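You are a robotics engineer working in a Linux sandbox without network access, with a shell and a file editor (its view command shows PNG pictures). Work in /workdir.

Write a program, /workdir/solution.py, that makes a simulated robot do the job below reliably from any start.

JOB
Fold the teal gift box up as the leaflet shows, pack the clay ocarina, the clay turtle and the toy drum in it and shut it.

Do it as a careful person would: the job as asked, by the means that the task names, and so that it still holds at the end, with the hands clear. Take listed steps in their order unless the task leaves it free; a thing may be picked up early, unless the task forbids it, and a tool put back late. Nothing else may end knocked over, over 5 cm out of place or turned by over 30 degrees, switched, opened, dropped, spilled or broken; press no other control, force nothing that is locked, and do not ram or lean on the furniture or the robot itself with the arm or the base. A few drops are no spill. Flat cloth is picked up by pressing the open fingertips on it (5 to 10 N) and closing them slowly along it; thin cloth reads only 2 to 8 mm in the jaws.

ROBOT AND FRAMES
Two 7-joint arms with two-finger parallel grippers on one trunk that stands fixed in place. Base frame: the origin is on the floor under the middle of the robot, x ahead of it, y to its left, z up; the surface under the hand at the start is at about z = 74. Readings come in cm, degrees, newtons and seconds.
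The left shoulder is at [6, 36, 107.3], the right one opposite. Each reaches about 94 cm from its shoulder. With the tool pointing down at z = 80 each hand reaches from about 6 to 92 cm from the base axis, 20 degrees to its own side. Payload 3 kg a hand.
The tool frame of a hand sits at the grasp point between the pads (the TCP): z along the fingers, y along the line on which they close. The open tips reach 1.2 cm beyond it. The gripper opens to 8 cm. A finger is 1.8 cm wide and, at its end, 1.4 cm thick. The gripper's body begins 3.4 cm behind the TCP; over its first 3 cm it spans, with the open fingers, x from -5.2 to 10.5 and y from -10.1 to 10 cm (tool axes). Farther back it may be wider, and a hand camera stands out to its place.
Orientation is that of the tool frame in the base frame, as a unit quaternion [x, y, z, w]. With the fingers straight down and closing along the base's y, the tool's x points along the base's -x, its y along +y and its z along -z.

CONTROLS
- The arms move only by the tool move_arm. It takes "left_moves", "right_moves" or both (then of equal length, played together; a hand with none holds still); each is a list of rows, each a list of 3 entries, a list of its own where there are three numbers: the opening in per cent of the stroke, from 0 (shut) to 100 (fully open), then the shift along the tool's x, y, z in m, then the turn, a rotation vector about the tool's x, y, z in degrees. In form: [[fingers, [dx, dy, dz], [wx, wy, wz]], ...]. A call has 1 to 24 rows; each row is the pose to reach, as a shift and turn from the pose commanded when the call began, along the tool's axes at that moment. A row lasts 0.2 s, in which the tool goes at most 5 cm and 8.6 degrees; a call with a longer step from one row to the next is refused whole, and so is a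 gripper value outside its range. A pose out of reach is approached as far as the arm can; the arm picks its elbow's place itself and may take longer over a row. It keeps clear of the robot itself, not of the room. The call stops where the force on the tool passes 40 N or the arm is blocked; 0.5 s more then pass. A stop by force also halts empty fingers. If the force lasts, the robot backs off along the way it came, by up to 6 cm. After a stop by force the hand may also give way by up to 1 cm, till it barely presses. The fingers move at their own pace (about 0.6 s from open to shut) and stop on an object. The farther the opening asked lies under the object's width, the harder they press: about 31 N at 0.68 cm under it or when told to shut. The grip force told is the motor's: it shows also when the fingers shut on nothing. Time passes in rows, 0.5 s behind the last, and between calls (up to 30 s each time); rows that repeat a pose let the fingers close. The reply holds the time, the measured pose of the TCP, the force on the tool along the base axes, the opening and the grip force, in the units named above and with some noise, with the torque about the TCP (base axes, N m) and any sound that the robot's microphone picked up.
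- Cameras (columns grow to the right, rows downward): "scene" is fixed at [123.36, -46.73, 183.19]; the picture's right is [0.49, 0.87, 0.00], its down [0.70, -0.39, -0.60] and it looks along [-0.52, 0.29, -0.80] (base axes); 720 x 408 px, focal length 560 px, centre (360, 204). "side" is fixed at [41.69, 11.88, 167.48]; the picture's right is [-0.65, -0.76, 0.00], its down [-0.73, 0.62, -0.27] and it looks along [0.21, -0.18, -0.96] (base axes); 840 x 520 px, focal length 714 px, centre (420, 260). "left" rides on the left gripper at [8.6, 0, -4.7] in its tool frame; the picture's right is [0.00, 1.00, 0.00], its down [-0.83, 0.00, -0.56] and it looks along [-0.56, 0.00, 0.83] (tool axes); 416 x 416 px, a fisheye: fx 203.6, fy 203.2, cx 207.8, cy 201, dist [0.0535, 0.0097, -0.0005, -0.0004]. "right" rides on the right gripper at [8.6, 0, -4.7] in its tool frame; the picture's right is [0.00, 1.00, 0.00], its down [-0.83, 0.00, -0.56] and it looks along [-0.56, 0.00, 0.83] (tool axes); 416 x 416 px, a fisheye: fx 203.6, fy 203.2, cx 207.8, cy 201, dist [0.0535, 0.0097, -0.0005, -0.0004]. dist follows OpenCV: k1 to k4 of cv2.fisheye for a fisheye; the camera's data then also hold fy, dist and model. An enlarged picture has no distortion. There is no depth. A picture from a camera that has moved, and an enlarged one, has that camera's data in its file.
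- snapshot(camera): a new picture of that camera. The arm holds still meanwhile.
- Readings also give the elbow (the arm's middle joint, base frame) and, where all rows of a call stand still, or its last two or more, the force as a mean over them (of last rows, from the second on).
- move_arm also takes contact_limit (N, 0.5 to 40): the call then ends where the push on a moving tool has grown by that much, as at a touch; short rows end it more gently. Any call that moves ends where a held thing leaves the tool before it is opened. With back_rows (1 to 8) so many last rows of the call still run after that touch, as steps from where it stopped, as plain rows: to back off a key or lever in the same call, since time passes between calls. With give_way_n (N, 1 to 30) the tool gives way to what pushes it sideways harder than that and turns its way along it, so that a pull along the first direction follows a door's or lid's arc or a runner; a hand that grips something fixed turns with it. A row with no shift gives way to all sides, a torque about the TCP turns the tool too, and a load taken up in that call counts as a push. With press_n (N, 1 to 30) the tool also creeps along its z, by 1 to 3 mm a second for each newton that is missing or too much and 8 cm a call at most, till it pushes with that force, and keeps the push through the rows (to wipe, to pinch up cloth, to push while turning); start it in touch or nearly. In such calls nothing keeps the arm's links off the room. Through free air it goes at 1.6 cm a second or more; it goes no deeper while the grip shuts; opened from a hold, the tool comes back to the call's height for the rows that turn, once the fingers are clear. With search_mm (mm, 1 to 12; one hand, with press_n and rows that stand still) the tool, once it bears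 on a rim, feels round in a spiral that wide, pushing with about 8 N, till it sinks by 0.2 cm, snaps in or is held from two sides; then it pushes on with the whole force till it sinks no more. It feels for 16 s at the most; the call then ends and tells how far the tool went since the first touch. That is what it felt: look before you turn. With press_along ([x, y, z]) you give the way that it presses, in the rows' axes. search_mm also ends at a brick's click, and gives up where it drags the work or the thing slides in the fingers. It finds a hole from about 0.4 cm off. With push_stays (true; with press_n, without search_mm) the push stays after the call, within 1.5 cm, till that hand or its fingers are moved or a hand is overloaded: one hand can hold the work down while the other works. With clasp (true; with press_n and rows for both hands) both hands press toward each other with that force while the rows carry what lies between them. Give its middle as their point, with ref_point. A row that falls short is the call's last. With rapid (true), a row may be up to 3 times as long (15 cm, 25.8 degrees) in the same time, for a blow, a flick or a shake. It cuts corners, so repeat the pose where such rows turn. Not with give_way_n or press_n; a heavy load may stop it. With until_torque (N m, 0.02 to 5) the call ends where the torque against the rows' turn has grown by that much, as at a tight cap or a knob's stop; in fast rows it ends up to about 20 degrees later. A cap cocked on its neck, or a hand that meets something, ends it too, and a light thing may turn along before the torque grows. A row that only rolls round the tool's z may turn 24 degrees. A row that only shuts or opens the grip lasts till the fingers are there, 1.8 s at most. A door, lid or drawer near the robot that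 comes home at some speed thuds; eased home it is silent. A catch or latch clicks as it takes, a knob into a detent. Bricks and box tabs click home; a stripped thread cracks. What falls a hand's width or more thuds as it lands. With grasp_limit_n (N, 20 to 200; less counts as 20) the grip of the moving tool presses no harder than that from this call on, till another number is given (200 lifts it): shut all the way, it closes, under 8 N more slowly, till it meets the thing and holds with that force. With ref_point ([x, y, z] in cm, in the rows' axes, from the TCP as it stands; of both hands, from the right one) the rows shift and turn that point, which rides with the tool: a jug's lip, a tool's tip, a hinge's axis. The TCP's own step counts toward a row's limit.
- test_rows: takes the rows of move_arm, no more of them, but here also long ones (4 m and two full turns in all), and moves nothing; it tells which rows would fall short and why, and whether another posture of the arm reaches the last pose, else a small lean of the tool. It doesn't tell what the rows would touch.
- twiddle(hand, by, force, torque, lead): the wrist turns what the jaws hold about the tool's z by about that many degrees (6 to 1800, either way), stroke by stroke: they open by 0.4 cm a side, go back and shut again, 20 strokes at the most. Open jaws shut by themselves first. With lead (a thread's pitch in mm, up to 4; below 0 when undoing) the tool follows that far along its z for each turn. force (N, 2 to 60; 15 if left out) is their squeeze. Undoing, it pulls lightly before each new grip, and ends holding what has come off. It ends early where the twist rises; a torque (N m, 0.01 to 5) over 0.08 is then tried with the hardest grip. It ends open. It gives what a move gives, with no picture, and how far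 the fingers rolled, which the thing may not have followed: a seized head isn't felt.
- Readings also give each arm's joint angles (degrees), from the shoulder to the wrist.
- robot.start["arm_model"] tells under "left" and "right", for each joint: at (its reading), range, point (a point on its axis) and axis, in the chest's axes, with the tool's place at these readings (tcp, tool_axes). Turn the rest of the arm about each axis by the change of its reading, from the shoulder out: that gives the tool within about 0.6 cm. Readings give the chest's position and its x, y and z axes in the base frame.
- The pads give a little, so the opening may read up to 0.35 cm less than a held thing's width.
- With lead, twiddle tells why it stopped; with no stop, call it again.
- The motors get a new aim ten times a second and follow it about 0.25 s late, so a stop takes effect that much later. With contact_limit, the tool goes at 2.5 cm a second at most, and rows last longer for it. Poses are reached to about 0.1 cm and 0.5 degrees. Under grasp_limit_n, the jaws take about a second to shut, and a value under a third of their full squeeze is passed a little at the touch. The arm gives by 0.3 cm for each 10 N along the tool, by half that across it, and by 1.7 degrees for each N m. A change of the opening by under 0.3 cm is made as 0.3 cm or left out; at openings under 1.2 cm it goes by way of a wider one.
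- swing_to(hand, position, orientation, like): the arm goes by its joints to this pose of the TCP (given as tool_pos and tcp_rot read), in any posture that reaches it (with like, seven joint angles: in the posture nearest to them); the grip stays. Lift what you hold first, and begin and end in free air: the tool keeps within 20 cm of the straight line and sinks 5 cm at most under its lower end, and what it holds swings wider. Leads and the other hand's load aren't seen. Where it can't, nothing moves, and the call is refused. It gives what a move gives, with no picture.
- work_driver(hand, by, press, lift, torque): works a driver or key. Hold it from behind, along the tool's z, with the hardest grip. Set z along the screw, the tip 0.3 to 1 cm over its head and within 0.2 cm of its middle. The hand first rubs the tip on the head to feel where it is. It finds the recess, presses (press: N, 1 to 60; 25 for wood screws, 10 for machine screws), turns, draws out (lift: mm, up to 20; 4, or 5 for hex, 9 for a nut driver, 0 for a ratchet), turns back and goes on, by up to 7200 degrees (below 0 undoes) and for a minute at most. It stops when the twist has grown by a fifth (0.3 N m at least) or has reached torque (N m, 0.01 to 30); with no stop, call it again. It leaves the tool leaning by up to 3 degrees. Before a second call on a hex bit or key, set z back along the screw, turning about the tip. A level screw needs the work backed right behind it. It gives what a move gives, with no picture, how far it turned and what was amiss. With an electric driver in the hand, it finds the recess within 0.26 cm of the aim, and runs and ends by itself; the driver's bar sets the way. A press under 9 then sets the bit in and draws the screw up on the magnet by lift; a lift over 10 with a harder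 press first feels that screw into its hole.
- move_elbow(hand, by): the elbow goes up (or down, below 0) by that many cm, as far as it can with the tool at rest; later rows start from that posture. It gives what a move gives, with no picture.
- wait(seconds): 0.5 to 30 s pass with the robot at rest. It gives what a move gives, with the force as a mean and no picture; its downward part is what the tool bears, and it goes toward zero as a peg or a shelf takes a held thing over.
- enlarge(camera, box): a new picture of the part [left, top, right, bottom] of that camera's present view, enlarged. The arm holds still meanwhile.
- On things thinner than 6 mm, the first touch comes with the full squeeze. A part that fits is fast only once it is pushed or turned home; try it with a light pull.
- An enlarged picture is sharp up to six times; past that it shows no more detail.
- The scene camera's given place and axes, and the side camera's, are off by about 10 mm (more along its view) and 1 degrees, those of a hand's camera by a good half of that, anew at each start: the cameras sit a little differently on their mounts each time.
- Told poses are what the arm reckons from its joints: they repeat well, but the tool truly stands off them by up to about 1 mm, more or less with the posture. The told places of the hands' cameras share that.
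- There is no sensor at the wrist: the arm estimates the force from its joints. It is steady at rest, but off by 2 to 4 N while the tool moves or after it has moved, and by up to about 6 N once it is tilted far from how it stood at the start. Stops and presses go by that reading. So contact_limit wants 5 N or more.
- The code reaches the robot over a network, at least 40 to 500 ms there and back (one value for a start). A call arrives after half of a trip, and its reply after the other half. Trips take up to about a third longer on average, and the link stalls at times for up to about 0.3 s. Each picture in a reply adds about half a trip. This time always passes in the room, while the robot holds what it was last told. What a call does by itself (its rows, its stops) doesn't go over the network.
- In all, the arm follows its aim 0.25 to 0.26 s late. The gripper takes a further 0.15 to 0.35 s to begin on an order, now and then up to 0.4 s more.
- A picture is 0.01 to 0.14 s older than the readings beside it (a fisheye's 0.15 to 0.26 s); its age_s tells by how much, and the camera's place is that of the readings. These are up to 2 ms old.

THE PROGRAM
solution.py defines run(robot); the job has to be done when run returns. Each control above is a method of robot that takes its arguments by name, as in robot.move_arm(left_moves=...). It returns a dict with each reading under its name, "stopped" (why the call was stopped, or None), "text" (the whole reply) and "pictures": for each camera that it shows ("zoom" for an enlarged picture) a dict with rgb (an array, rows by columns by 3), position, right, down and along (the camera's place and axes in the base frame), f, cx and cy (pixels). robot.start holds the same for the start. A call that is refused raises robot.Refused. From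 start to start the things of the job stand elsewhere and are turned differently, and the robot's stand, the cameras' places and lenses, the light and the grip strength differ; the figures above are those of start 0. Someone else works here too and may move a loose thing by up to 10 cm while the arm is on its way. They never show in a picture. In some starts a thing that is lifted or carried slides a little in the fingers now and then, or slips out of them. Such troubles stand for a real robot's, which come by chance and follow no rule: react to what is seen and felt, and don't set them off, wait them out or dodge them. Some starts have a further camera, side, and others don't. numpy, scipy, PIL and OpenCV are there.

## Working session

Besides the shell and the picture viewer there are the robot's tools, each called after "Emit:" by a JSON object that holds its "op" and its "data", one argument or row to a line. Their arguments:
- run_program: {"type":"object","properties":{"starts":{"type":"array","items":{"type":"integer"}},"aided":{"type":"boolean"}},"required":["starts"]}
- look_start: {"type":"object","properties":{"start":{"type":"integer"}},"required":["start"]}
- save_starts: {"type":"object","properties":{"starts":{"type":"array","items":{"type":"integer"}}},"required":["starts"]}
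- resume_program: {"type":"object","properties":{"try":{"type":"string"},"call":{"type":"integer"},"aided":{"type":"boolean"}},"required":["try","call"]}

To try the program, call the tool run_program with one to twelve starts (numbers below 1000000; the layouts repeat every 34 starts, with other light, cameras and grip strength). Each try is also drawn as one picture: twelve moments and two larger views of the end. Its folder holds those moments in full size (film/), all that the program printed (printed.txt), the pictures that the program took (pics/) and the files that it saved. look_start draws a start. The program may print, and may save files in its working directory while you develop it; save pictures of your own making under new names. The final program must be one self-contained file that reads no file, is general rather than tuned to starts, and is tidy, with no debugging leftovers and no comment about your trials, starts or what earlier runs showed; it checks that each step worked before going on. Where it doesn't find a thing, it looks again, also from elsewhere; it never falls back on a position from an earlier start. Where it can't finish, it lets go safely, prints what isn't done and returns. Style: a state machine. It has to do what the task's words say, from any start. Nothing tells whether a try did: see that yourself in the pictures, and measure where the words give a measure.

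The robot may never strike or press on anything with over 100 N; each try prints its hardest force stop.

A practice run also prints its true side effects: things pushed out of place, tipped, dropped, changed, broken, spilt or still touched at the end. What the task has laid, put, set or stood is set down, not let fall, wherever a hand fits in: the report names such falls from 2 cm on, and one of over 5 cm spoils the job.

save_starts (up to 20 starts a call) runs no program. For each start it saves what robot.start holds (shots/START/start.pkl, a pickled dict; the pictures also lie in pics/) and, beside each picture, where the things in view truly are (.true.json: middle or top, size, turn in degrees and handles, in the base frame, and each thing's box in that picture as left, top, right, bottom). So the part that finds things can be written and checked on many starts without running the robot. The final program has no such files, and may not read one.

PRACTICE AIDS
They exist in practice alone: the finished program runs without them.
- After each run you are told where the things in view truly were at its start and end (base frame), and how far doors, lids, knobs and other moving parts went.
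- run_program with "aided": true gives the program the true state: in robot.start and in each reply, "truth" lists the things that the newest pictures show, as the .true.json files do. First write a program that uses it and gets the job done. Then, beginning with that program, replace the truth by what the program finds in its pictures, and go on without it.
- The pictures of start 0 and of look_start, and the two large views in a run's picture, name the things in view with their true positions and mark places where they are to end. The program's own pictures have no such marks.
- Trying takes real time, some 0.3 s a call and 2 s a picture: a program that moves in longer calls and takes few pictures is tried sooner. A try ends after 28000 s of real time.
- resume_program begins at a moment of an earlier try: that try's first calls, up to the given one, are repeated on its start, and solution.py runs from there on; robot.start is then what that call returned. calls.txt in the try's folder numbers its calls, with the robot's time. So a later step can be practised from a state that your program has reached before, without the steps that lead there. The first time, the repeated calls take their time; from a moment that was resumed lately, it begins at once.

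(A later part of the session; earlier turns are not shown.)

```bash
cd /workdir && cat src/g_job*
```

```text
# ---------------------------------------------------------------- the job

WIDE, CLOSE = [53, 46, 363, 356], [128, 116, 288, 276]      # parts of a hand camera's picture
SIDES = ['left side', 'right side']
BACK_EARS = ['left back ear', 'right back ear']
EARS = BACK_EARS + ['left front ear', 'right front ear']
FRONT = ['front wall', 'wall top', 'inner wall']
TRAY = dict.fromkeys(SIDES + EARS + FRONT, 90)
TOP = ['back wall', 'lid', 'flap', 'left wing', 'right wing']
OVERVIEWS = [{'left': ((62, 15, 30), 180, -34), 'right': ((59, -15, 30), 180, -34)},
             {'left': ((64, 8, 29), 0, 0), 'right': ((67, -24, 29), 0, 0)},
             {'left': ((70, 12, 30), 90, -10), 'right': ((70, -18, 30), 270, 10)}]


class Job:
    """The state machine. Each state acts, looks at the result and names the state that follows."""

    def __init__(self, robot):
        self.robot = robot
        self.arms = Arms(robot)
        self.folder = Folder(self.arms)
        self.mounts = {hand: np.zeros(6) for hand in HANDS}
        self.box = self.desk = None
        self.toys = {}
        self.loose = []         # creases that may have moved since the last look
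        self.expected = {}      # where the step under way should leave them

    # -- looking

    def view(self, hand, part=WIDE):
        picture = self.robot.enlarge(camera=hand, box=part)['pictures']['zoom']
        view = View(hand, picture, self.arms.measured(hand).axes)
        view.mount(self.mounts[hand])
        return view

    def rise(self):
        """Takes both hands up and a little apart, clear of the box."""
        arms = self.arms
        low = TABLE + 16 - min(arms.tips(hand)[2] for hand in HANDS)
        if low > 1:
            heights = {hand: np.clip(TABLE + 30 - arms.tips(hand)[2], 0, low) for hand in HANDS}
            arms.move({hand: [arms.shifted(hand, height * vec(0, 0.25 * SIDE[hand], 1))]
                       for hand, height in heights.items()})

    def views_from(self, poses):
        self.rise()
        self.arms.move({hand: [pose] * 3 for hand, pose in poses.items()})
        self.arms.set_elbows(ELBOWS_UP)
        return [self.view(hand) for hand in HANDS]

    def overview(self, index):
        return self.views_from({hand: Frame(0, 0).pose(*spot, opening=8) for hand, spot in OVERVIEWS[index].items()})

    def views_of_box(self):
        span = self.box.local(self.box.refolded(self.expected).edges())[:, 1]
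        return self.views_from({hand: self.box.pose((15 * SIDE[hand], (span.min() + span.max()) / 2, 28),
                                                    outward(hand), opening=8) for hand in HANDS})

    def match(self, views):
        """The box that explains these views best, starting from what was last seen and what was expected."""
        def doubt(box):
            """A shut box looks much the same from every side, so a large turn has to be plain to see."""
            return misfit(views, box) + abs((box.stand[2] - self.box.stand[2] + 180) % 360 - 180) / 1000

        guesses = [self.box.refolded(self.expected), self.box][:2 if self.expected else 1]
        best = min((fit_box(views, guess, self.loose) for guess in guesses), key=doubt)
        if misfit(views, best) > 0.06:
            found = [fit_box(views, box, self.loose) for guess in guesses for box in search_box(views, guess.folds)]
            best = min([best, *found], key=doubt)
        return best

    def look(self):
        """Finds the box and the toys anew. A box that has moved far is looked at again from its new place."""
        for attempt in range(4):
            views = self.views_of_box() if attempt != 2 else self.overview(0)
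            found = self.match(views)
            good = misfit(views, found) < 0.2
            moved = np.linalg.norm((found.origin - self.box.origin))
            if good:
                self.move_box(found)
                self.expected = {}
                self.see_toys(views)
                if moved < 5 and attempt != 2:
                    return
        raise Failed('the box is not to be made out')

    def move_box(self, box):
        """Notes where the box is now, and with it the toys that are packed."""
        old, new = Frame(*self.box.stand), Frame(*box.stand)
        for name in KINDS.keys() - self.unpacked():
            place, heading = self.toys[name]
            self.toys[name] = Toy(new.world(old.local(place)), heading + box.stand[2] - self.box.stand[2])
        self.box = box

    def see_toys(self, views):
        """Notes where the toys are; one that these views don't show keeps its place."""
        seen = {name: find_toy(views, kind, self.desk, self.box) for name, kind in KINDS.items()}
        self.toys.update({name: toy for name, toy in seen.items() if toy})
        return [name for name, toy in seen.items() if toy]

    def folded(self, names, least):
        return all(self.box.folds[name] > least for name in names)

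    # -- states

    def survey(self):
        """Finds the flat blank, and by it the true mounts of the cameras; then the table and the toys."""
        self.arms.move({hand: [over(self.arms.aim[hand], 33)] for hand in HANDS})     # clear of the leaflet's top
        views = self.overview(0)
        found = search_box(views, {})
        if not found:
            found = search_box(self.overview(2), {})
        if not found:
            raise Failed('the blank is not in sight')
        self.box = min(found, key=lambda box: misfit(views, box))
        views += self.views_of_box() + self.overview(1)
        box, mounts = calibrate(views, self.box)
        if max(np.median(np.abs(view.gaps(box, view.skyline(box)))) for view in views) > 0.8:
            raise Failed('the views of the blank disagree')
        self.box, self.mounts, self.desk = box, mounts, Desk(views, box)
        self.see_toys(views)
        return 'place'

    def site(self, phase, always=False):
        """Slides the box if the phase can't well be done where it stands. Tells whether it did."""
        loose_toys = {name: toy for name, toy in self.toys.items() if name in self.unpacked()}
        siting = Siting(self.box, phase, self.desk, loose_toys)
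        trouble = siting.trouble(self.box.stand, phase) + lack(6, abs(self.box.stand[2] - siting.yaw))
        if trouble < 1.2 and not always:
            return False
        goal = siting.best()
        if np.abs(goal - self.box.stand).max() < 1.5 or not always and siting.trouble(goal, phase) > trouble - 0.8:
            return False
        self.folder.slide(self.box, goal)
        self.move_box(Box(*goal, self.box.folds))
        self.look()
        return True

    def place(self):
        return 'place' if self.site('tray', always=True) and self.site('tray') else 'sides'

    def sides(self):
        self.loose = SIDES
        hands = [hand for hand in ('right', 'left') if not self.folded([hand + ' side'], 73)]
        if not hands:
            return 'ears'
        if not self.site('tray'):
            self.expected = {hands[0] + ' side': 82}
            self.folder.fold_side(self.box, hands[0])
            self.look()
        return 'sides'

    def ears(self):
        self.loose = SIDES + EARS
        if not self.folded(SIDES, 62):
            self.expected = dict.fromkeys(SIDES, 76)
            self.folder.square_sides(self.box)
            self.look()
            return 'ears'
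        for hand in ('right', 'left'):
            ends = {end: hand + name for end, name in ((1, ' back ear'), (-1, ' front ear'))
                    if not self.folded([hand + name], 72)}
            if ends:
                if not self.site('tray'):
                    self.expected = dict.fromkeys(ends.values(), 84)
                    self.folder.fold_ears(self.box, hand, ends)
                    self.look()
                return 'ears'
        return 'front wall'

    def front_wall(self):
        self.loose = SIDES + FRONT
        folds = self.box.folds
        if folds['front wall'] > 22:
            return 'inner wall'
        if self.site('tray'):
            return 'front wall'
        if folds['wall top'] + folds['inner wall'] < 30:
            self.expected = {'wall top': 32, 'inner wall': 13}
            self.folder.curl_front(self.box)
        else:
            self.expected = {'front wall': 40}
            self.folder.raise_front(self.box)
        self.look()
        return 'front wall'

    def inner_wall(self):
        self.loose = SIDES + FRONT + BACK_EARS
        if self.folded(['front wall'], 80):
            return 'tabs'
        if not self.folded(BACK_EARS, 72):
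            return 'ears'
        if not self.site('tray'):
            self.expected, self.arms.clicks = TRAY, 0
            self.folder.tuck_front(self.box)
            self.look()
        return 'inner wall'

    def tabs(self):
        """The wall may stand wedged though its tabs are not in their slots: only their click tells."""
        if not self.folded(['front wall'], 80):
            return 'inner wall'
        if self.arms.clicks:
            self.box = self.box.refolded(TRAY)
            return 'back wall'
        self.expected = {'front wall': 52, 'wall top': 54, 'inner wall': 55}
        self.folder.reseat_tabs(self.box)
        self.look()
        return 'tabs'

    def back_wall(self):
        self.loose = TOP
        if self.folded(['back wall'], 12) and self.folded(['flap'], 36):
            return 'wings'
        if self.site('lid'):
            return 'back wall'
        if not self.folded(['flap'], 22):
            self.expected = {'flap': 50}
            self.folder.bend_flap(self.box)
        else:
            self.expected = {'back wall': 23, 'lid': 8, 'flap': 46}
            self.folder.raise_back(self.box)
        self.look()
        return 'back wall'

    def wings(self):
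        hands = [hand for hand in HANDS if not self.folded([hand + ' wing'], 89)]
        if not hands:
            return 'pack'
        if not self.site('lid'):
            self.expected = {hands[0] + ' wing': 93}
            self.folder.fold_wing(self.box, hands[0])
            self.look()
        return 'wings'

    def unpacked(self):
        return [name for name in KINDS if name not in self.toys or not stowed(name, self.toys[name], self.box, 0.4)]

    def pack(self):
        if not self.unpacked():
            return 'shut'
        name = self.unpacked()[0]
        if name not in self.toys:
            if not any(name in self.see_toys(self.overview(index)) for index in range(len(OVERVIEWS))):
                raise Failed('the %s is not in sight' % name)
        else:
            self.lay_in(name, *self.pick_up(name))
            self.look()
        return 'pack'

    def surroundings(self, name, spare=0.0):
        """The other toys, and points of all that is in the way. The tray's rim counts as lower by spare."""
        others, edges = {other: toy for other, toy in self.toys.items() if other != name}, self.box.edges()
        edges[:, 2] -= spare * (edges[:, 2] < TABLE + WALL + 0.5)
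        return others, np.vstack([self.desk.obstacles, edges, toy_points(others)])

    def pick_up(self, name):
        """Goes to the toy, takes a last close look at it and grips it. Gives the hand and where it is to go."""
        arms = self.arms
        others, points = self.surroundings(name)
        slots = {hand: slot(name, hand, self.box, others, points) for hand in HANDS}
        ways = grasps(name, self.toys[name], self.surroundings(name, spare=1.5)[1])     # the palm may come down on it
        hand = min(ways, key=lambda hand: ways[hand][0] + slots[hand][0])
        pose = ways[hand][1]
        if stretch(hand, pose) > FULL_REACH + 1:
            raise Failed('the %s is out of reach' % name)
        self.folder.stand_aside(OTHER[hand])
        above = pose._replace(place=pose.place - 9 * pose.axes[:, 2])
        arms.go(hand, over(above, 20), lifted(above, 3))
        if hand == 'left':      # its forearm has to pass over the leaflet
            arms.move_elbow(hand, 12)
        arms.go(hand, above, above, above)
        planned = self.toys.pop(name)
        toy = find_toy([self.view(hand, CLOSE)], KINDS[name], self.desk, self.box)
        if toy:
            self.toys[name] = toy
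        if not toy or np.linalg.norm(toy.place - planned.place) > 1.5:
            raise Failed('the %s is not where it was seen' % name)
        pose = pose._replace(place=pose.place + toy.place - planned.place)
        arms.go(hand, pose._replace(place=pose.place - 2.8 * pose.axes[:, 2]), step=2.5)
        if arms.touch(hand, pose, step=0.5) and arms.aim[hand].place[2] > pose.place[2] + 0.7:
            raise Failed('the fingers met something beside the %s' % name)
        width = arms.grip(hand, arms.aim[hand], 22)
        if width < 2.5:
            raise Failed('the %s was missed' % name)
        if width > 2 * KINDS[name].sizes[1] + 1.3:
            arms.touch(hand, arms.shifted(hand, vec(0, -4, 0.2)), step=0.5)
            raise Failed('the %s was held by its ends only, and has been drawn clear for a better grip' % name)
        return hand, slots[hand][1]

    def lay_in(self, name, hand, goal):
        arms, width = self.arms, self.arms.opening(hand)
        _, points = self.surroundings(name)
        start = arms.aim[hand]
        rolling = 2.4 * start.axes[2, 0]    # a toy that was taken at a slant lands tilted and rolls back
        goal = Pose(goal.place + rolling * goal.axes[:, 0], goal.axes, 0.0)
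        for height in np.arange(7.5, 18, 1.5):
            way = [over(start, height), over(goal, height)]
            if all(clearance(pose._replace(opening=width), points, KINDS[name].radius) > 1
                   for pose in arms.between(hand, *way)):
                break
        del self.toys[name]
        for poses, step in ((way, 2.5), ([lifted(goal, 1.5)], 1.5)):
            arms.go(hand, *poses, step=step, turn=7)
            if not arms.holds_toy(hand):
                raise Failed('the %s has slipped out' % name)
        arms.touch(hand, lifted(goal, -0.6), step=0.25)
        arms.go(hand, *[arms.aim[hand]._replace(opening=min(8.0, arms.opening(hand) + 0.9))] * 4)
        arms.go(hand, arms.raised(hand, 6), step=1.5)

    def shut(self):
        """The lid springs back to well under 160 degrees unless its flap is in."""
        slope = self.box.lid_slope()
        if slope > 178:
            return 'done'
        if slope < 110 and self.site('shut'):
            return 'shut'
        if slope < 160:
            self.expected = {'back wall': 65, 'lid': 22}    # where a lid that is let go on its way comes to rest
            self.folder.swing_lid(self.box)
            views, ajar = [self.view(roles(self.box)[0])], self.box.refolded(AJAR)
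            if misfit(views, ajar) > misfit(views, ajar.refolded({'back wall': 25, 'lid': 0})):
                raise Failed('the lid did not follow the finger')
            self.box = ajar
            self.folder.tuck_flap(self.box)
        self.expected = {'back wall': 88, 'lid': 93, 'flap': 90}
        self.folder.press_lid(self.box)
        self.look()
        return 'shut'

    # -- running

    def let_go(self):
        """After a mishap: sets down what is carried, frees the hands that grip and then lifts both clear."""
        arms = self.arms

        def free(hand):
            if arms.holds_toy(hand):
                arms.touch(hand, over(arms.aim[hand], GRASP_LEVEL), step=0.5)
            if arms.grips(hand):
                arms.go(hand, *[arms.raised(hand, 0, min(8.0, arms.opening(hand) + 1))] * 3)
            arms.go(hand, arms.raised(hand, 3), step=1)

        for action in (*[partial(free, hand) for hand in sorted(HANDS, key=arms.grips, reverse=True)],
                       self.rise, arms.unwind):
            try:
                action()
            except (Failed, self.robot.Refused) as error:
                print('While letting go:', error)

    def run(self, state='survey'):
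        visits = Counter()
        while state != 'done':
            visits[state] += 1
            if visits[state] > VISITS[state]:
                self.let_go()
                print('Not done:', ', '.join(list(VISITS)[list(VISITS).index(state):]))
                return
            try:
                if self.arms.upset and self.desk:
                    self.look()
                self.arms.upset = False
                state = getattr(self, state.replace(' ', '_'))()
            except (Failed, self.robot.Refused) as error:
                print('Trouble with %s: %s' % (state, error))
                self.let_go()
                self.arms.upset = True
        print('The box is folded, packed and shut.')


VISITS = {'survey': 4, 'place': 4, 'sides': 9, 'ears': 8, 'front wall': 8, 'inner wall': 8, 'tabs': 6, 'back wall': 9,
          'wings': 7, 'pack': 14, 'shut': 9}


def run(robot):
    Job(robot).run()
```

```bash
cd /workdir && ls runs | tail -14; ls runs/103_start152; sed -n 195,225p runs/103_start152/calls.txt | cut -c1-330; cat runs/103_start152/printed.txt
```

```text
102_start149
102_start150
103_start152
103_start154
103_start156
103_start157
103_start158
103_start159
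103_start160
103_start161
103_start163
103_start164
103_start165
103_start166
calls.txt
film
film.png
pics
printed.txt
solution.py
195 419.8 s swing_to
196 424.3 s swing_to
197 424.4 s enlarge
198 424.7 s enlarge
199 428.2 s move_arm
200 430.1 s move_arm
201 431.6 s move_arm
202 433.0 s move_arm
203 438.1 s move_arm
204 440.5 s move_arm
205 442.5 s move_arm
206 447.9 s move_arm
207 452.3 s move_arm
208 453.5 s move_arm
209 458.9 s move_arm
210 464.0 s move_arm
211 465.4 s move_arm
212 466.3 s move_arm
213 467.6 s move_arm
214 468.6 s move_arm
215 472.0 s move_arm
216 473.4 s swing_to
217 474.9 s swing_to
218 475.0 s enlarge
219 475.2 s enlarge
220 479.2 s move_arm
221 480.2 s move_arm
222 481.5 s move_arm
223 482.3 s move_arm
224 483.5 s move_arm
225 484.7 s move_arm
Trouble with back wall: the left hand fell short of its pose
While letting go: the left hand fell short of its pose
Trouble with back wall: the left hand fell short of its pose
While letting go: the left hand fell short of its pose
Trouble with back wall: the left hand fell short of its pose
While letting go: the left hand fell short of its pose
Trouble with back wall: the left hand fell short of its pose
While letting go: the left hand fell short of its pose
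Trouble with back wall: the left hand fell short of its pose
While letting go: the left hand fell short of its pose
Trouble with back wall: the left hand fell short of its pose
While letting go: the left hand fell short of its pose
Trouble with back wall: the left hand fell short of its pose
While letting go: the left hand fell short of its pose
While letting go: the left hand fell short of its pose
Not done: back wall, wings, pack, shut
```

```bash
cd /workdir && cat src/d_eyes*; cat build.py; cat dev/adopt.py
```

```text
# ---------------------------------------------------------------- pictures

def disc(radius):
    return cv2.getStructuringElement(cv2.MORPH_ELLIPSE, (2 * radius + 1,) * 2)


def morph(mask, operation, radius):
    return cv2.morphologyEx(mask.astype(np.uint8), operation, disc(radius)) > 0


def sample(image, pixels):
    return map_coordinates(image, pixels[:, ::-1].T, order=1, mode='nearest')


class View:
    """An undistorted picture of a hand's camera, sorted by colour."""

    def __init__(self, hand, picture, tool_axes):
        self.hand, self.tool_axes = hand, tool_axes
        self.told = vec(*picture['position']), np.c_[picture['right'], picture['down'], picture['along']]
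        self.f, self.centre = picture['f'], vec(picture['cx'], picture['cy']) - 0.5
        self.rgb = cv2.GaussianBlur(picture['rgb'].astype(np.float32), (0, 0), 0.7)
        self.hue, self.saturation, self.value = cv2.split(cv2.cvtColor(self.rgb / 255, cv2.COLOR_RGB2HSV))
        red, green, blue = cv2.split(self.rgb)
        tint = (green + blue) / 2 - red - 0.04 * green
        foreign = morph((self.saturation < 0.2) | (self.hue < 150) & (self.hue > 70) | (self.hue > 208)
                        & (self.hue < 260), cv2.MORPH_OPEN, 2)
        self.unknown = morph(foreign, cv2.MORPH_DILATE, 2)
        self.teal = morph((tint > 0) & ~foreign, cv2.MORPH_OPEN, 1)
        fine = (cv2.resize(tint, None, fx=3, fy=3) > 0).astype(np.uint8)
        fine &= cv2.resize(morph(self.teal, cv2.MORPH_DILATE, 1).astype(np.uint8), None, fx=3, fy=3)
        outside, inside = (cv2.distanceTransform(mask, cv2.DIST_L2, 5) for mask in (1 - fine, fine))
        self.gap = (outside - inside + fine - 0.5)[1::3, 1::3] / 3
        self.mount(np.zeros(6))

    def mount(self, error):
        """Corrects the told camera by a shift and a turn in the tool's axes."""
        place, axes = self.told
        self.eye = place + self.tool_axes @ error[:3]
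        self.axes = Rotation.from_rotvec(self.tool_axes @ np.radians(error[3:])).as_matrix() @ axes

    def project(self, points):
        seen = (points - self.eye) @ self.axes
        return self.centre + self.f * seen[..., :2] / np.maximum(seen[..., 2:], 1)

    def floor(self, pixels, z):
        """Where the rays through these pixels meet the level z."""
        rays = np.c_[(pixels - self.centre) / self.f, np.ones(len(pixels))] @ self.axes.T
        return self.eye + rays * (z - self.eye[2]) / np.minimum(rays[:, 2:], -0.05)

    def shows(self, pixels):
        return np.all((pixels > 2) & (pixels < vec(*self.hue.shape[::-1]) - 3), axis=-1)

    def silhouette(self, box):
        mask = np.zeros(self.hue.shape, np.uint8)
        for name, panel in PANELS.items():
            corners = self.project(box.face(name, panel.outline, self.eye))
            cv2.fillPoly(mask, [np.round(corners * 16).astype(np.int32)], 1, shift=4)
        return morph(mask, cv2.MORPH_CLOSE, 1)

    def skyline(self, box):
        """For each panel, the points of its rim that lie on the outline of the whole box."""
        filled = self.silhouette(box).astype(np.float32)
        depth = cv2.distanceTransform(filled.astype(np.uint8), cv2.DIST_L2, 3)
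        picks = {}
        for name, (points, outward) in RIMS.items():
            pixels = self.project(box.face(name, points, self.eye))
            beyond = self.project(box.face(name, points + 0.5 * outward, self.eye))
            keep = (sample(depth, pixels) < 1.6) & (sample(depth, beyond) < sample(depth, pixels) + 0.2)
            picks[name] = points[keep & self.shows(pixels) & (sample(self.unknown.astype(np.float32), pixels) < 0.5)]
        return picks

    def gaps(self, box, picks):
        """How many pixels each of those points lies off the teal outline."""
        return sample(self.gap, self.project(np.vstack([box.face(n, p, self.eye) for n, p in picks.items()])))


def misfit(views, box):
    """The share of the box's silhouettes that disagrees with the teal in the pictures."""
    wrong = area = 0
    for view in views:
        drawn = view.silhouette(box)
        _, labels = cv2.connectedComponents(view.teal.astype(np.uint8))
        teal = np.isin(labels, labels[drawn & view.teal])
        teal = morph(teal, cv2.MORPH_CLOSE, 2)
        wrong += np.sum((drawn & ~binary_fill_holes(teal) | teal & ~drawn) & ~view.unknown)
        area += np.sum(drawn & ~view.unknown)
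    return wrong / max(area, 1)


def fit(views, build, start, spread, slacks):
    """Adjusts the numbers from which build makes the box till its outline lies on the teal one."""
    numbers = start
    for slack in slacks:
        box = build(numbers)
        picks = [view.skyline(box) for view in views]

        def residuals(values):
            trial = build(values)
            gaps = np.concatenate([view.gaps(trial, pick) for view, pick in zip(views, picks)]) / slack
            return np.r_[np.sign(gaps) * np.sqrt(np.log1p(gaps ** 2)), (values - start) / spread]

        for _ in range(3):
            now = residuals(numbers)
            slopes = np.array([residuals(numbers + nudge) - now for nudge in np.diag(spread) / 100]).T * 100
            step = np.linalg.lstsq(slopes, -now, rcond=None)[0] * spread
            numbers = min((numbers + share * step for share in (0.0, 0.3, 1.0, 2.0)),
                          key=lambda values: np.sum(residuals(values) ** 2))
    return numbers


def fit_box(views, guess, loose, slacks=(8, 4, 2, 1)):
    """Fits the box's stand and the loose creases."""
    def build(values):
        return Box(*values[:3], {**guess.folds, **dict(zip(loose, values[3:]))})

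    start = np.r_[guess.stand, [guess.folds[name] for name in loose]]
    return build(fit(views, build, start, np.r_[4, 4, 10, [20] * len(loose)], slacks))


def search_box(views, folds):
    """Finds the box, folded like that, anywhere on the table by the biggest teal patch of each view."""
    found = []
    flat = np.vstack([Box(0, 0, 90, folds).face(name, RIMS[name][0]) for name in PANELS])[:, :2]
    behind = -(flat[:, 0].min() + flat[:, 0].max()) / 2
    for view in views:
        count, labels, stats, _ = cv2.connectedComponentsWithStats(view.teal.astype(np.uint8))
        if count < 2:
            continue
        pixels = np.argwhere(labels == 1 + np.argmax(stats[1:, cv2.CC_STAT_AREA]))[:, ::-1]
        (x, y), size, angle = cv2.minAreaRect(view.floor(pixels, TABLE + 1)[:, :2].astype(np.float32))
        for way in (angle + 90 * (size[0] < size[1]) + turn for turn in (0, 180)):
            found.append(fit_box(views, Box(*(vec(x, y) - behind * unit(way)), way - 90, folds), [], (16, 8, 4)))
    return found


def calibrate(views, box):
    """Fits the flat blank and the mounts of both cameras together."""
    def build(values):
        for view in views:
            view.mount(values[3:].reshape(2, 6)[HANDS.index(view.hand)])
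        return Box(*values[:3], box.folds)

    spread = np.r_[4, 4, 10, np.tile([0.5, 0.5, 0.5, 0.6, 0.6, 0.6], 2)]
    numbers = fit(views, build, np.r_[box.stand, np.zeros(12)], spread, (6, 3, 1.5, 1, 1))
    return build(numbers), dict(zip(HANDS, numbers[3:].reshape(2, 6)))


# ---------------------------------------------------------------- toys and table

Kind = namedtuple('Kind', 'hues level bulge sizes radius slot')
Toy = namedtuple('Toy', 'place heading')
KINDS = {
    'clay ocarina': Kind(((208, 260, 0.15), (198, 330, 0.06)), 1.2, 1.1, (2.55, 1.9), 2.7, (-3.4, 1.6)),
    'clay turtle': Kind(((70, 150, 0.15), (54, 140, 0.15)), 1.2, 1.0, (2.15, 1.8), 3.3, (2.9, 1.6)),
    'toy drum': Kind(None, 2.2, 0.0, (2.05, 2.05), 2.1, (-0.6, -2.9)),
}


def toy_masks(view, kind):
    """The pixels of that toy's colour, by more than one measure, since the light tints it. The drum's head is white."""
    def coloured(low, high, least):
        return (view.hue > low) & (view.hue < high) & (view.saturation > least) & (view.value > 0.2 * usual)

    usual = np.median(view.value[view.saturation > 0.35])
    if kind.hues:
        return [coloured(*hues) for hues in kind.hues]
    clay = np.any([coloured(*other.hues[0]) for other in KINDS.values() if other.hues], axis=0)
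    return [(view.saturation < pale) & (view.value > 0.75 * usual) & ~clay for pale in (0.31, 0.2)]


def patches(mask):
    """The outlines of the mask's solid patches."""
    mask = morph(binary_fill_holes(morph(morph(mask, cv2.MORPH_OPEN, 1), cv2.MORPH_CLOSE, 2)), cv2.MORPH_OPEN, 3)
    return cv2.findContours(mask.astype(np.uint8), cv2.RETR_EXTERNAL, cv2.CHAIN_APPROX_NONE)[0]


def whiteness(view, outline):
    """How many times whiter a patch is than what lies round it."""
    middle, white = outline.mean(axis=0), view.rgb.min(axis=2)
    inside, outside = (np.percentile(sample(white, middle + scale * (outline - middle)), 70) for scale in (0.6, 1.5))
    return inside / max(outside, 1)


def sightings(view, kind, floor):
    """The patches that look like that toy standing on this floor, each with how far off its size is."""
    for contour in [contour for mask in toy_masks(view, kind) for contour in patches(mask)]:
        hull = cv2.convexHull(contour)
        pixels = hull[:, 0].astype(float)
        if not view.shows(pixels).all() or cv2.contourArea(contour) < 0.8 * cv2.contourArea(hull):
            continue
        m = cv2.moments(view.floor(pixels, floor + kind.level)[:, :2].astype(np.float32))
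        if m['m00'] < 4:
            continue
        place = vec(m['m10'] / m['m00'], m['m01'] / m['m00'], floor)
        slant = (place - view.eye)[:2] / (view.eye[2] - floor - kind.level) * kind.bulge
        squares, ways = np.linalg.eigh(4 * vec((m['mu20'], m['mu11']), (m['mu11'], m['mu02'])) / m['m00']
                                       - np.outer(slant, slant))
        off = np.abs(np.sqrt(np.abs(squares[::-1])) - kind.sizes).max()
        if off < 0.6 and (kind.hues or whiteness(view, contour[:, 0].astype(float)) > 1.4):
            yield off + np.linalg.norm(place - view.eye) / 100, Toy(place, np.degrees(np.arctan2(*ways[::-1, 1])))


class Desk:
    """The clear part of the table: its near and right edges, and what stands round it."""

    CELL = 0.5
    GRID = np.dstack(np.meshgrid(np.arange(10, 110, CELL), np.arange(-55, 55, CELL), [TABLE], indexing='ij'))

    def __init__(self, views, box):
        shape = self.GRID.shape[:2]
        covered, seen, votes = np.zeros(shape, bool), np.zeros(shape, bool), np.zeros(shape)
        for view in views:
            drawn = view.silhouette(box)
            round_it = morph(drawn, cv2.MORPH_DILATE, 14) & ~drawn & (view.saturation > 0.3)
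            like = ((np.abs(view.hue - np.median(view.hue[round_it])) < 6)
                    & (view.saturation > 0.6 * np.median(view.saturation[round_it])))
            pixels = view.project(self.GRID.reshape(-1, 3))
            wood, card, shown = ((view.shows(pixels) & (sample(mask.astype(np.float32), pixels) > 0.5)).reshape(shape)
                                 for mask in (morph(like, cv2.MORPH_OPEN, 3), drawn, ~drawn & ~view.unknown))
            covered |= card
            seen |= wood
            votes += 2 * wood - 1.0 * shown
        clear = covered | seen & (votes >= 0)
        row, column = self.cell(box.origin)
        first_row = np.argmin(np.cumsum(votes[:row, column:column + 40].sum(axis=1))) + 1
        first_column = np.argmin(np.cumsum(votes[first_row:row + 30, :column].sum(axis=0))) + 1
        self.near, self.right = self.GRID[first_row, first_column, :2]
        clear[:first_row] = clear[:, :first_column] = False
        _, labels = cv2.connectedComponents(morph(morph(clear, cv2.MORPH_CLOSE, 1), cv2.MORPH_OPEN, 2).astype(np.uint8))
        self.clear = morph(labels == labels[row, column], cv2.MORPH_CLOSE, 8)
        border = morph(self.clear, cv2.MORPH_DILATE, 1) & ~self.clear
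        border[:first_row + 6] = border[:, :first_column + 6] = False
        feet = self.GRID[border][::3]
        self.obstacles = np.vstack([feet + vec(0, LEAFLET_LEAN * z, z) for z in (1, 5, 9, 13, 17)])

    def cell(self, place):
        index = np.round((place[:2] - self.GRID[0, 0, :2]) / self.CELL).astype(int)
        return tuple(np.clip(index, 0, vec(*self.GRID.shape[:2]).astype(int) - 1))

    def holds(self, place):
        return self.clear[self.cell(place)]


def find_toy(views, kind, desk, box):
    """The best sighting of that toy on the table or on the card, or None."""
    seen = [found for view in views for found in sightings(view, kind, TABLE) if desk.holds(found[1].place)]
    if not seen:
        return None
    toy = min(seen, key=lambda found: found[0])[1]
    if np.all(np.abs(box.local(toy.place)[:2]) < (SIDE_AT, END_AT)):
        seen = [found for view in views for found in sightings(view, kind, TABLE + 2 * SKIN)
                if np.linalg.norm(found[1].place - toy.place) < 2]
    return min(seen, key=lambda found: found[0])[1] if seen else toy


#!/usr/bin/env python3
"""build.py final | dev [truth] [stop=STATE] [trouble=N] [ck=RUNDIR:CALL[:STOP],...] [fine=f,g] [x=file]"""
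import sys,glob,base64,re
src=''.join(open(f).read() for f in sorted(glob.glob('/workdir/src/*.py')))
a=sys.argv[1:]; kv=dict(x.split('=') for x in a if '=' in x)
if a[0]=='dev':
    res=[]
    for ck in kv['ck'].split(',') if 'ck' in kv else []:
        d,c0,*stop=ck.split(':')
        t=float(re.search(r'STATE .* call %s t(\d+)'%c0,open('/workdir/runs/%s/log.txt'%d).read()).group(1))
        res.append((t,int(c0),stop[0].replace('_',' ') if stop else None,base64.b64encode(open('/workdir/runs/%s/ck%03d.pkl'%(d,int(c0)),'rb').read()).decode()))
    src+='\n\nUSE_TRUTH=%r; STOP_AT=%r; MAX_TROUBLE=%s; FINE=%r; RESUME=%r\n'%('truth' in a,kv.get('stop','').replace('_',' '),kv.get('trouble',0),kv.get('fine','').split(',') if 'fine' in kv else None,res)+open('/workdir/dev/hook.py').read()
if 'x' in kv: src+='\n'+open('/workdir/'+kv['x']).read()
compile(src,'solution.py','exec'); open('/workdir/solution.py','w').write(src); print(len(src.splitlines()),'lines')
"""adopt.py RUN CALL STATE [k=v..] : makes a checkpoint for a run of the final build from its pictures"""
from v1 import *
import json,glob,os,re
from PIL import Image
raw=pickle.load(open(sorted(glob.glob('/workdir/runs/079_start55/look*.pkl'))[0],'rb'))['views'][0]
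REL=np.c_[raw['picture']['right'],raw['picture']['down'],raw['picture']['along']].T@raw['axes']
def views(run,call,mounts=None):
    out=[]
    for h,n in zip(HANDS,(call-1,call)):
        e=[int(l.split()[0]) for l in open('/workdir/runs/%s/calls.txt'%run) if 'enlarge' in l]; f=sorted(glob.glob('/workdir/runs/%s/pics/*_zoom.png'%run))[e.index(n)]
        p=json.load(open(f[:-3]+'json')); p['rgb']=np.array(Image.open(f).convert('RGB'))
        v=View(h,p,np.c_[p['right'],p['down'],p['along']]@REL); out.append(v)
        if mounts: v.mount(mounts[h])
    return out
def pairs(run):
    c=[l.split() for l in open('/workdir/runs/%s/calls.txt'%run)]; e=[int(l[0]) for l in c if l[-1]=='enlarge']
    return [n for n in e if n-1 in e],{int(l[0]):float(l[1]) for l in c}
def survey(run):
    P,_=pairs(run); V=sum((views(run,n) for n in P[:3]),[])
    box,mounts=calibrate(V,min(search_box(V[:2],{}),key=lambda b:misfit(V[:2],b))); desk=Desk(V,box)
    return box,mounts,desk,{n:find_toy(V,k,desk,box) for n,k in KINDS.items()}
if __name__=='__main__':
    run,call,state=sys.argv[1],int(sys.argv[2]),sys.argv[3].replace('_',' ')
    box,mounts,desk,toys=survey(run); V=views(run,call,mounts)
    folds={**TRAY,'back wall':25,'flap':48,'left wing':93,'right wing':93}
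    for a in sys.argv[4:]: k,v=a.split('='); folds[k.replace('_',' ')]=float(v)
    b=min((fit_box(V,x,TOP) for x in search_box(V,folds)),key=lambda b:misfit(V,b))
    toys.update({n:t for n,k in KINDS.items() for t in [find_toy(V,k,desk,b)] if t})
    print(b.stand,'%.3f'%misfit(V,b),{k:round(b.folds[k]) for k in TOP},{n:b.local(t.place)[:2] for n,t in toys.items()})
    pickle.dump(dict(state=state,mounts=mounts,loose=TOP,stand=b.stand,folds=b.folds,toys={n:tuple(t) for n,t in toys.items()},desk=desk.__dict__,clicks=1),open('/workdir/runs/%s/ck%03d.pkl'%(run,call),'wb'))
    open('/workdir/runs/%s/log.txt'%run,'a').write('STATE %s call %d t%.0f\n'%(state,call,pairs(run)[1][call]))
```

```bash
cd /workdir && cat dev/hook.py; cat lg.sh; cd dev; python3 adopt.py 103_start152 198 back_wall back_wall=0 left_wing=0 right_wing=0; cd ..; ./build.py dev trouble=3 ck=103_start152:198:wings fine=raise_back
```

```text
# ======== development hook (not part of the final program)
import pickle, base64, traceback, time
np.set_printoptions(precision=2, suppress=True, linewidth=200)
LOG=open('log.txt','w',buffering=1)
_print=print
def log(*a): LOG.write(' '.join(str(x) for x in a)+'\n')
def print(*a): log('##',*a); _print(*a)
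SHORT={n:''.join(w[0] for w in n.split()) for n in CREASES}; SHORT.update({'lid':'l','flap':'f'})
class Spy:
    def __init__(s,robot):
        s.r=robot; s.start=robot.start; s.Refused=robot.Refused; s.T={}; s.fresh=set(); s.n=0; s.job=None; s.take(robot.start); s.time=robot.start.get('time_s',0)
    def take(s,r):
        for t in r.get('truth',[]): s.T[t['name']]=t; s.fresh.add(t['name'])
        s.time=r.get('time_s',getattr(s,'time',0)); return r
    def folds(s,only=None):
        b=s.T.get('teal gift box'); out={}
        if not b: return out
        for n,t in s.T.items():
            if 'now' in t and n.startswith('teal gift box ') and (only is None or n in only):
                k=n[14:].replace('lid wing','wing').replace('lid flap','flap')
                if b['yaw']>0: k=k.replace('left','L').replace('right','left').replace('L','right')
                out[k]=t['now']
        return out
    def enlarge(s,**k): s.n+=1; return s.take(s.r.enlarge(**k))
    def swing_to(s,**k):
        s.n+=1; a=s.job.arms.reply[k['hand']+'_joint angles']; r=s.take(s.r.swing_to(**k)); log('  %d t%.0f swing'%(s.n,s.time),k['hand'],a,r[k['hand']+'_joint angles'],r['stopped'] or ''); return r
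    def move_elbow(s,**k):
        s.n+=1; a=s.job.arms.reply[k['hand']+'_joint angles']; r=s.take(s.r.move_elbow(**k)); log('  %d t%.0f swing'%(s.n,s.time),k['hand'],'elbow',a,r[k['hand']+'_joint angles'],r['stopped'] or '','SHORT'*('out of reach' in r['text'])); return r
    def test_rows(s,**k): s.n+=1; return s.r.test_rows(**k)
    def wait(s,**k): s.n+=1; return s.take(s.r.wait(**k))
    def move_arm(s,**k):
        s.n+=1; before=s.folds(); r=s.take(s.r.move_arm(**k)); j=s.job; o=''
        who=[f.name for f in traceback.extract_stack()[:-1] if f.name not in ('go','move','_send','run','<module>','state','<genexpr>')][-2:]
        for h in HANDS:
            if h+'_moves' in k or np.linalg.norm(r[h+'_contact_force'])>30:
                F=j.box or Frame(0,0); R=Rotation.from_quat(r[h+'_tcp_rot']).as_matrix()
                o+=' %s(%.2f %.2f %.2f|%.0f %.0f %.0f|%.1f)'%(h[0].upper(),*F.local(vec(*r[h+'_tool_pos'])+TIP*R[:,2]),*vec(*r[h+'_contact_force'])@F.axes,r[h+'_opening'])
        b=s.T.get('teal gift box')
        if b and j.box:
            p=j.box.local(b['centre'])
            if abs(p[:2]).max()>0.25 or b.get('tilt'): o+=' box %.1f %.1f t%s'%(*p[:2],b.get('tilt'))
        for n in ('leaflet',*KINDS):
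            c=s.T.get(n,{}).get('centre'); l=s.__dict__.setdefault('at',{}).setdefault(n,c) or c; s.at[n]=l
            if c and np.hypot(c[0]-l[0],c[1]-l[1])>(0.15 if n=='leaflet' else 0.6): o+=' MOVED %s %.1f %.1f'%(n.split()[-1],c[0]-l[0],c[1]-l[1]); s.at[n]=c
        o+=' '+' '.join('%s=%.0f'%(SHORT[n],a) for n,a in s.folds().items() if abs(a-before.get(n,0))>2)
        ex=[l for l in r['text'].split('\n') if l.strip() and not l.startswith(('time_s','left_','right_','chest','left joints','right joints','stops so far'))]
        if 'out of reach' in r['text'] or 'leant' in r['text'] or who[0] in ('bend_flap','fold_wing'): o+=' q %s %s'%(r['left_joint angles'],r['right_joint angles'])
        ex=[l[:150] for l in ex if 'as much' not in l and 'press_n' not in k or l.startswith('heard')]
        if r['stopped'] and ('blocked' in r['stopped'] or 'passed its' in r['stopped']): log('FULL',repr(r['text']))
        log('  %d t%.0f'%(s.n,s.time),'/'.join(who)+('*' if r['stopped'] else ''),o,*ex)
        return r
def run(robot):
    spy=Spy(robot); job=Job(spy); spy.job=job; state0='survey'; looks=[]
    stop_at=STOP_AT; globals()['JOB']=job
    if RESUME and spy.time>5:
        _,spy.n,stop,data=min(RESUME,key=lambda r:abs(r[0]-spy.time)); stop_at=stop or STOP_AT
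        st=pickle.loads(base64.b64decode(data)); state0=st['state']; job.mounts=st['mounts']; job.loose=st['loose']; job.box=Box(*st['stand'],st['folds'])
        job.toys={n:Toy(*t) for n,t in st['toys'].items()}; job.desk=Desk.__new__(Desk); job.desk.__dict__.update(st['desk']); job.arms.clicks=st['clicks']; job.arms.upset=st.get('upset',False)
    view0=job.view
    def view(hand,part=WIDE):
        r=spy.enlarge(camera=hand,box=part); p=r['pictures']['zoom']; v=View(hand,p,job.arms.measured(hand).axes); v.mount(job.mounts[hand])
        v.raw=dict(hand=hand,picture=p,axes=v.tool_axes,mount=job.mounts[hand],n=spy.n)
        if part!=WIDE or job.desk is None: pickle.dump(dict(v.raw,truth=dict(spy.T)),open('view%03d.pkl'%spy.n,'wb'))
        return v
    job.view=view
    match0=job.match
    def match(views):
        t=time.process_time(); b=match0(views); tb=spy.T.get('teal gift box'); tf=spy.folds()
        pickle.dump(dict(views=[v.raw for v in views],stand=job.box.stand,folds=job.box.folds,expected=job.expected,loose=job.loose,truth=dict(spy.T),true_folds=tf),open('look%03d.pkl'%spy.n,'wb'))
        o='LOOK %d (%.1f %.1f %.1f) mis %.3f cpu %.1f'%(spy.n,*b.stand,misfit(views,b),time.process_time()-t)
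        if tb: o+=' err %.2f %.2f %.1f'%(*b.local(tb['centre'])[:2],(b.stand[2]-tb['yaw']+180)%360-180)
        log(o,' '.join('%s=%.0f%s'%(SHORT[n],b.folds[n],'/%.0f'%tf[n] if n in tf else '') for n in job.loose))
        if USE_TRUTH and tb:
            good=np.abs(b.local(tb['centre'])[:2]).max()<0.35 and abs((b.stand[2]-tb['yaw']+180)%360-180)<1.3
            return Box(*(b.stand if good else (*tb['centre'][:2],tb['yaw'])),{**b.folds,**tf})
        return b
    job.match=match
    misfit0=misfit
    def misfit1(views,b):
        m=misfit0(views,b)
        if traceback.extract_stack()[-2].name=='shut': log('AJAR? %.0f %.3f'%(b.lid_slope(),m)); cv2.imwrite('ajar%03d.png'%spy.n,views[0].rgb[:,:,::-1].astype(np.uint8))
        return m
    globals()['misfit']=misfit1
    send0=job.arms._send
    def send(rows,o):
        r=send0(rows,o)
        for h,p in rows.items():
            a=job.arms.aim[h]; off=np.linalg.norm(a.place-p[-1].place); t=np.degrees(Rotation.from_matrix(a.axes.T@p[-1].axes).magnitude())
            if not o and (off>0.25 or t>0.5): log('     resync',h,'%.2f %.1f'%(off,t))
        return r
    job.arms._send=send
    see0=job.see_toys
    def see(views):
        out=see0(views); log('TOYS',*['%s%s(%.1f %.1f)%s'%(n[-7:].split()[-1][:3],'' if n in out else '?',*job.box.local(t.place)[:2],'e%.1f'%np.linalg.norm(t.place[:2]-spy.T[n]['centre'][:2]) if n in spy.T else '') for n,t in job.toys.items()]); return out
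    job.see_toys=see
    def wrap(name):
        fn=getattr(job,name.replace(' ','_'))
        def state():
            log('STATE',name,'call',spy.n,'t%.0f'%spy.time)
            if job.desk: pickle.dump(dict(state=name,mounts=job.mounts,loose=job.loose,stand=job.box.stand,folds=job.box.folds,toys={n:tuple(t) for n,t in job.toys.items()},desk=job.desk.__dict__,clicks=job.arms.clicks),open('ck%03d.pkl'%spy.n,'wb'))
            nxt=fn()
            if name=='survey': log('DESK',job.desk.near,job.desk.right,job.box.stand,job.mounts,spy.T.get('teal gift box'))
            return 'done' if nxt==stop_at else nxt
        setattr(job,name.replace(' ','_'),state)
    for name in VISITS: wrap(name)
    if FINE:
        move0=job.arms.move
        def move(ways,step=4.5,turn=8.0,**o):
            if o or not any(f.name in FINE for f in traceback.extract_stack()[-3:]): return move0(ways,step,turn,**o)
            rows=job.arms._rows(ways,step,turn,job.arms.aim); n=len(next(iter(rows.values())))
            for i in range(0,n,3): job.arms._send({h:p[i:i+3] for h,p in rows.items()},o)
            return False
        job.arms.move=move
    if MAX_TROUBLE:
        go0=job.let_go; count=[0]
        def let_go():
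            go0(); count[0]+=1
            if count[0]>=MAX_TROUBLE:
                try: job.look()
                except Failed: pass
                raise StopIteration
        job.let_go=let_go
    try: job.run(state0)
    except StopIteration: log('STOPPED')
    except Exception: log(traceback.format_exc()); raise
    log('END t%.0f'%spy.time,' '.join('%s=%.0f'%(SHORT[n],a) for n,a in spy.folds().items()))
#!/bin/bash
# lg.sh RUN PATTERN
grep -v -E "views_from|rise/|resync|^FULL|TOYS| swing " /workdir/runs/$1*/log.txt | sed 's/hardest press of base, trunk or arm so far: [0-9]* N//' | grep -E "${2:-.}" | cut -c1-${3:-150}
[ 63.12 -21.58  89.53] 0.043 {'back wall': -1, 'lid': 1, 'flap': 45, 'left wing': 1, 'right wing': 0} {'clay ocarina': array([13.76, 25.67]), 'clay turtle': array([22.36, -1.52]), 'toy drum': array([19.37, -9.26])}
1814 lines
```

```bash
cd /workdir && ./build.py dev trouble=1 ck=103_start152:198:wings
```

```text
1814 lines
```

Emit:
{"op": "resume_program", "data": {
  "try": "103_start152",
  "call": 198,
  "aided": true
}}

```text
start 152: the program ran to its end; ended at 478 s after 21 calls; force stops 1, the hardest at 40 N; side effects: none; picture: runs/104_start152/film.png
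truly, at the start (base frame, cm): teal gift box middle [50.6, -23.1, 74.1], turned 113.0 degrees; clay ocarina middle [37.1, -7.8, 75.1], turned -92.0 degrees; teal gift box inside top [50.4, -23.1, 74.3], turned 113.0 degrees; clay turtle middle [64.5, 0.2, 75.1], turned -125.0 degrees; toy drum middle [72.4, -2.3, 75.1], turned -1.0 degrees; leaflet middle [50.8, 18.4, 87.3], turned -6.0 degrees; teal gift box left back ear middle [45.6, -36.2, 74.1], turned to 0.0 degrees (shut 90.0, open 0.0); teal gift box back wall middle [41.6, -26.9, 74.1], turned to -0.0 degrees (shut 90.0, open 0.0); teal gift box left lid wing middle [36.4, -39.0, 74.1], turned to 0.0 degrees (shut 90.0, open 0.0); teal gift box left side middle [54.6, -32.5, 74.1], turned to -0.0 degrees (shut 90.0, open 0.0); teal gift box lid middle [33.1, -30.4, 74.1], turned to -0.0 degrees (shut 90.0, open 0.0); teal gift box right back ear middle [37.7, -17.4, 74.1], turned to 0.0 degrees (shut 90.0, open 0.0); teal gift box lid flap middle [25.1, -33.8, 74.1], turned to 0.0 degrees (shut 90.0, open 0.0); teal gift box right lid wing middle [29.3, -22.2, 74.1], turned to 0.0 degrees (shut 90.0, open 0.0); teal gift box left front ear middle [63.5, -28.6, 74.1], turned to -0.0 degrees (shut 90.0, open 0.0); teal gift box right front ear middle [55.6, -9.9, 74.1], turned to -0.0 degrees (shut 90.0, open 0.0)
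truly, at the end (base frame, cm): teal gift box middle [79.9, -24.6, 74.1], turned 80.0 degrees; clay ocarina middle [37.1, -7.8, 75.1], turned -92.0 degrees; teal gift box inside top [79.7, -24.5, 74.3], turned 80.0 degrees; clay turtle middle [64.5, 0.2, 75.1], turned -125.0 degrees; toy drum middle [72.4, -2.3, 75.1], turned -1.0 degrees; teal gift box right lid wing middle [64.7, -12.5, 80.9], turned to 0.1 degrees (shut 90.0, open 0.0); teal gift box left lid wing middle [61.4, -30.4, 80.9], turned to 0.2 degrees (shut 90.0, open 0.0); teal gift box lid flap middle [57.1, -20.3, 86.4], turned to 33.3 degrees (shut 90.0, open 0.0); teal gift box lid middle [63.3, -21.5, 80.7], turned to -0.2 degrees (shut 90.0, open 0.0); teal gift box left back ear middle [72.1, -28.0, 76.7], turned to 85.8 degrees (shut 90.0, open 0.0); teal gift box right back ear middle [73.9, -18.6, 76.7], turned to 86.3 degrees (shut 90.0, open 0.0); teal gift box left side middle [78.5, -32.1, 76.7], turned to 90.1 degrees (shut 90.0, open 0.0); teal gift box right side middle [81.3, -17.1, 76.7], turned to 90.5 degrees (shut 90.0, open 0.0); flute pipe middle [90.8, -14.0, 79.8], turned 0.0 degrees; teal gift box back wall middle [70.8, -22.9, 75.6], turned to 34.1 degrees (shut 90.0, open 0.0); teal gift box wall top middle [86.6, -25.8, 79.3], turned to 84.6 degrees (shut 90.0, open 0.0)
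truly, parts that move: teal gift box left back ear turns from 90 (shut) to 0 (open) degrees: 0 at the start, -43.2 to 163.3 on the way, 85.8 at the end; teal gift box back wall turns from 90 (shut) to 0 (open) degrees: -0 at the start, -0.3 to 85.2 on the way, 34.1 at the end; teal gift box left lid wing turns from 90 (shut) to 0 (open) degrees: 0 at the start, 0 to 0.2 on the way, 0.2 at the end; teal gift box left side turns from 90 (shut) to 0 (open) degrees: -0 at the start, -0 to 151.5 on the way, 90.1 at the end; teal gift box lid turns from 90 (shut) to 0 (open) degrees: -0 at the start, -0.2 to 11.7 on the way, -0.2 at the end; teal gift box right back ear turns from 90 (shut) to 0 (open) degrees: 0 at the start, -42.2 to 161.6 on the way, 86.3 at the end; teal gift box lid flap turns from 90 (shut) to 0 (open) degrees: 0 at the start, 0 to 90.1 on the way, 33.3 at the end; teal gift box right lid wing turns from 90 (shut) to 0 (open) degrees: 0 at the start, 0 to 0.1 on the way, 0.1 at the end
Trouble with back wall: the left hand fell short of its pose
While letting go: stopped in row 1 (right hand): the force on the tool passed its limit at 40 N (the readings are from after the stop); the commanded pose is now the measured one
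```

```bash
cd /workdir && cp dev/final_v2.py solution.py; cat runs/104*/log.txt | cut -c1-260; ./lg.sh 065_start50 "raise_back|push_ears|hold_tray" 200 | head -30
```

```text
STATE back wall call 198 t425
  199 t428 hold_tray/send  R(-12.33 -3.54 15.98|0 -2 1|8.0) iw=94 fw=90 lfe=90
  200 t430 hold/send  R(-12.30 -3.51 6.09|2 -2 0|8.0) 
  201 t431 touch/send*  R(-12.31 -3.53 5.50|-1 -2 2|8.0) 
  202 t432 press/send  R(-12.31 -3.61 5.25|-1 3 15|8.0) 
  203 t438 push_ears/send  L(-0.04 12.01 2.80|-1 -2 3|5.9) 
  204 t440 push_ears/send  L(-0.01 5.45 2.85|-2 -0 2|5.9) rbe=124 lbe=128
  205 t442 push_ears/send  L(0.05 12.05 12.06|-2 -1 0|5.9) rbe=85 lbe=85
  206 t447 raise_back/send  L(3.01 26.55 1.31|-2 -0 3|8.0) f=44
  207 t452 raise_back/send  L(3.03 25.77 1.61|1 3 0|1.0) l=3 f=68
  208 t453 grip/send  L(3.02 25.44 1.69|-2 -4 1|0.3) f=85
  209 t458 raise_back/send  L(3.08 18.04 16.18|-1 -0 -1|0.3) box -0.0 0.0 t4 bw=41 l=12 f=47
  210 t463 raise_back/send  L(3.05 5.48 19.90|-0 2 -0|0.3) box -0.0 0.0 t4 rbe=89 bw=85 l=8 f=7 q [23.8, 51.2, 30.3, 65.2, -6.7, 70.9, -42.2] [-1.0, 42.5, 2.9, 93.8, 0.0, 63.0, -178.0] left hand out of reach, approached as far as the arm can: row 22 (row 22: t
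## Trouble with back wall: the left hand fell short of its pose
FULL "time_s: 464.4\nleft_tool_pos: [58.04, -18.31, 95.16]\nleft_tcp_rot: [0.693, 0.705, -0.146, -0.024]\nleft_contact_force: [1.0, -1.9, 2.8]\nleft_mean force: [-2.22, -0.59, 0.44]\nleft_torque: [0.1, 0.3, 0.01]\nleft_opening: 1.28\nleft_grasp_force: 0.9\nlef
  211 t464 free/send*  L(3.01 5.40 19.96|-2 -1 3|1.3) box 0.2 -0.9 t0 bw=82 f=31 stopped in row 1 (right hand): the force on the tool passed its limit at 40 N (the readings are from after the stop); the commanded pose is now the me
## While letting go: stopped in row 1 (right hand): the force on the tool passed its limit at 40 N (the readings are from after the stop); the commanded pose is now the measured one
  212 t466 free/send  R(-12.28 -3.80 8.22|-0 -2 -1|8.0) box -2.9 -16.8 t0 rbe=86 bw=34 l=-0
     resync right 0.18 1.6
  213 t467 rise/send  L(4.99 5.37 27.60|-2 -1 2|1.3) R(-14.25 -3.83 16.03|1 -2 -1|8.0) box -2.9 -16.8 t0 
  214 t470 views_from/send  L(14.95 8.52 28.11|-1 -1 1|8.0) R(-14.96 8.54 27.97|-0 -2 0|8.0) box -2.9 -16.8 t0 
  215 t471 swing left [15.5, 21.4, 29.4, 98.3, -11.6, 63.5, -42.2] [29.0, 19.4, 13.7, 98.7, -5.1, 62.7, -46.3] 
  216 t473 swing right [-1.2, -8.1, 0.8, 134.0, -0.3, 54.1, -89.7] [-17.2, -8.4, 16.3, 134.0, 2.5, 54.1, -91.8] 
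LOOK 218 (80.1 -24.5 79.6) mis 0.044 cpu 1.8 err -0.15 0.21 -0.4 bw=32/34 l=2/-0 f=36/33 lw=4/0 rw=1/0
TOYS oca(8.9 44.9)e0.5 tur(22.1 19.6)e0.7 dru(20.5 11.5)e0.2
  219 t478 views_from/send  L(14.78 11.48 27.93|-1 -1 3|8.0) R(-14.94 8.49 28.04|0 -1 1|8.0)  q [31.1, 61.2, 8.9, 28.7, -7.7, 90.2, -63.3] [-18.6, 17.1, 18.8, 102.5, -5.8, 61.6, -77.7] left hand out of reach, approached as far as the arm can: row 5 (row 5: the
STOPPED
END t478 rbe=86 lbe=86 rs=90 ls=90 lw=0 rw=0 bw=34 wt=85 rfe=90 l=-0 iw=94 fw=90 lfe=90 f=33
  201 t421 hold_tray/send  R(-12.28 -3.64 16.05|1 1 -0|8.0) 
  205 t432 raise_back/send  L(3.04 26.17 1.65|-0 2 1|4.5) f=52
  206 t434 raise_back/send  L(2.98 25.68 1.66|1 3 1|1.0) f=82
  208 t441 raise_back/send  L(3.06 17.98 16.20|1 0 -2|0.3) rbe=88 l=12 f=48
  209 t446 raise_back/send  L(3.08 4.79 19.92|1 1 1|0.3) bw=90 l=8 f=6
  210 t452 raise_back/send  L(2.99 23.37 8.39|3 -1 2|0.3) rbe=86 bw=21 l=1 f=98
  211 t454 raise_back/send  L(3.04 23.49 10.79|1 -1 -1|7.0) bw=26 f=48
  212 t455 raise_back/send  L(3.09 23.52 17.79|1 -1 -0|7.0) 
  350 t734 hold_tray/send  R(-12.37 -3.57 16.14|-0 2 1|8.0) 
```

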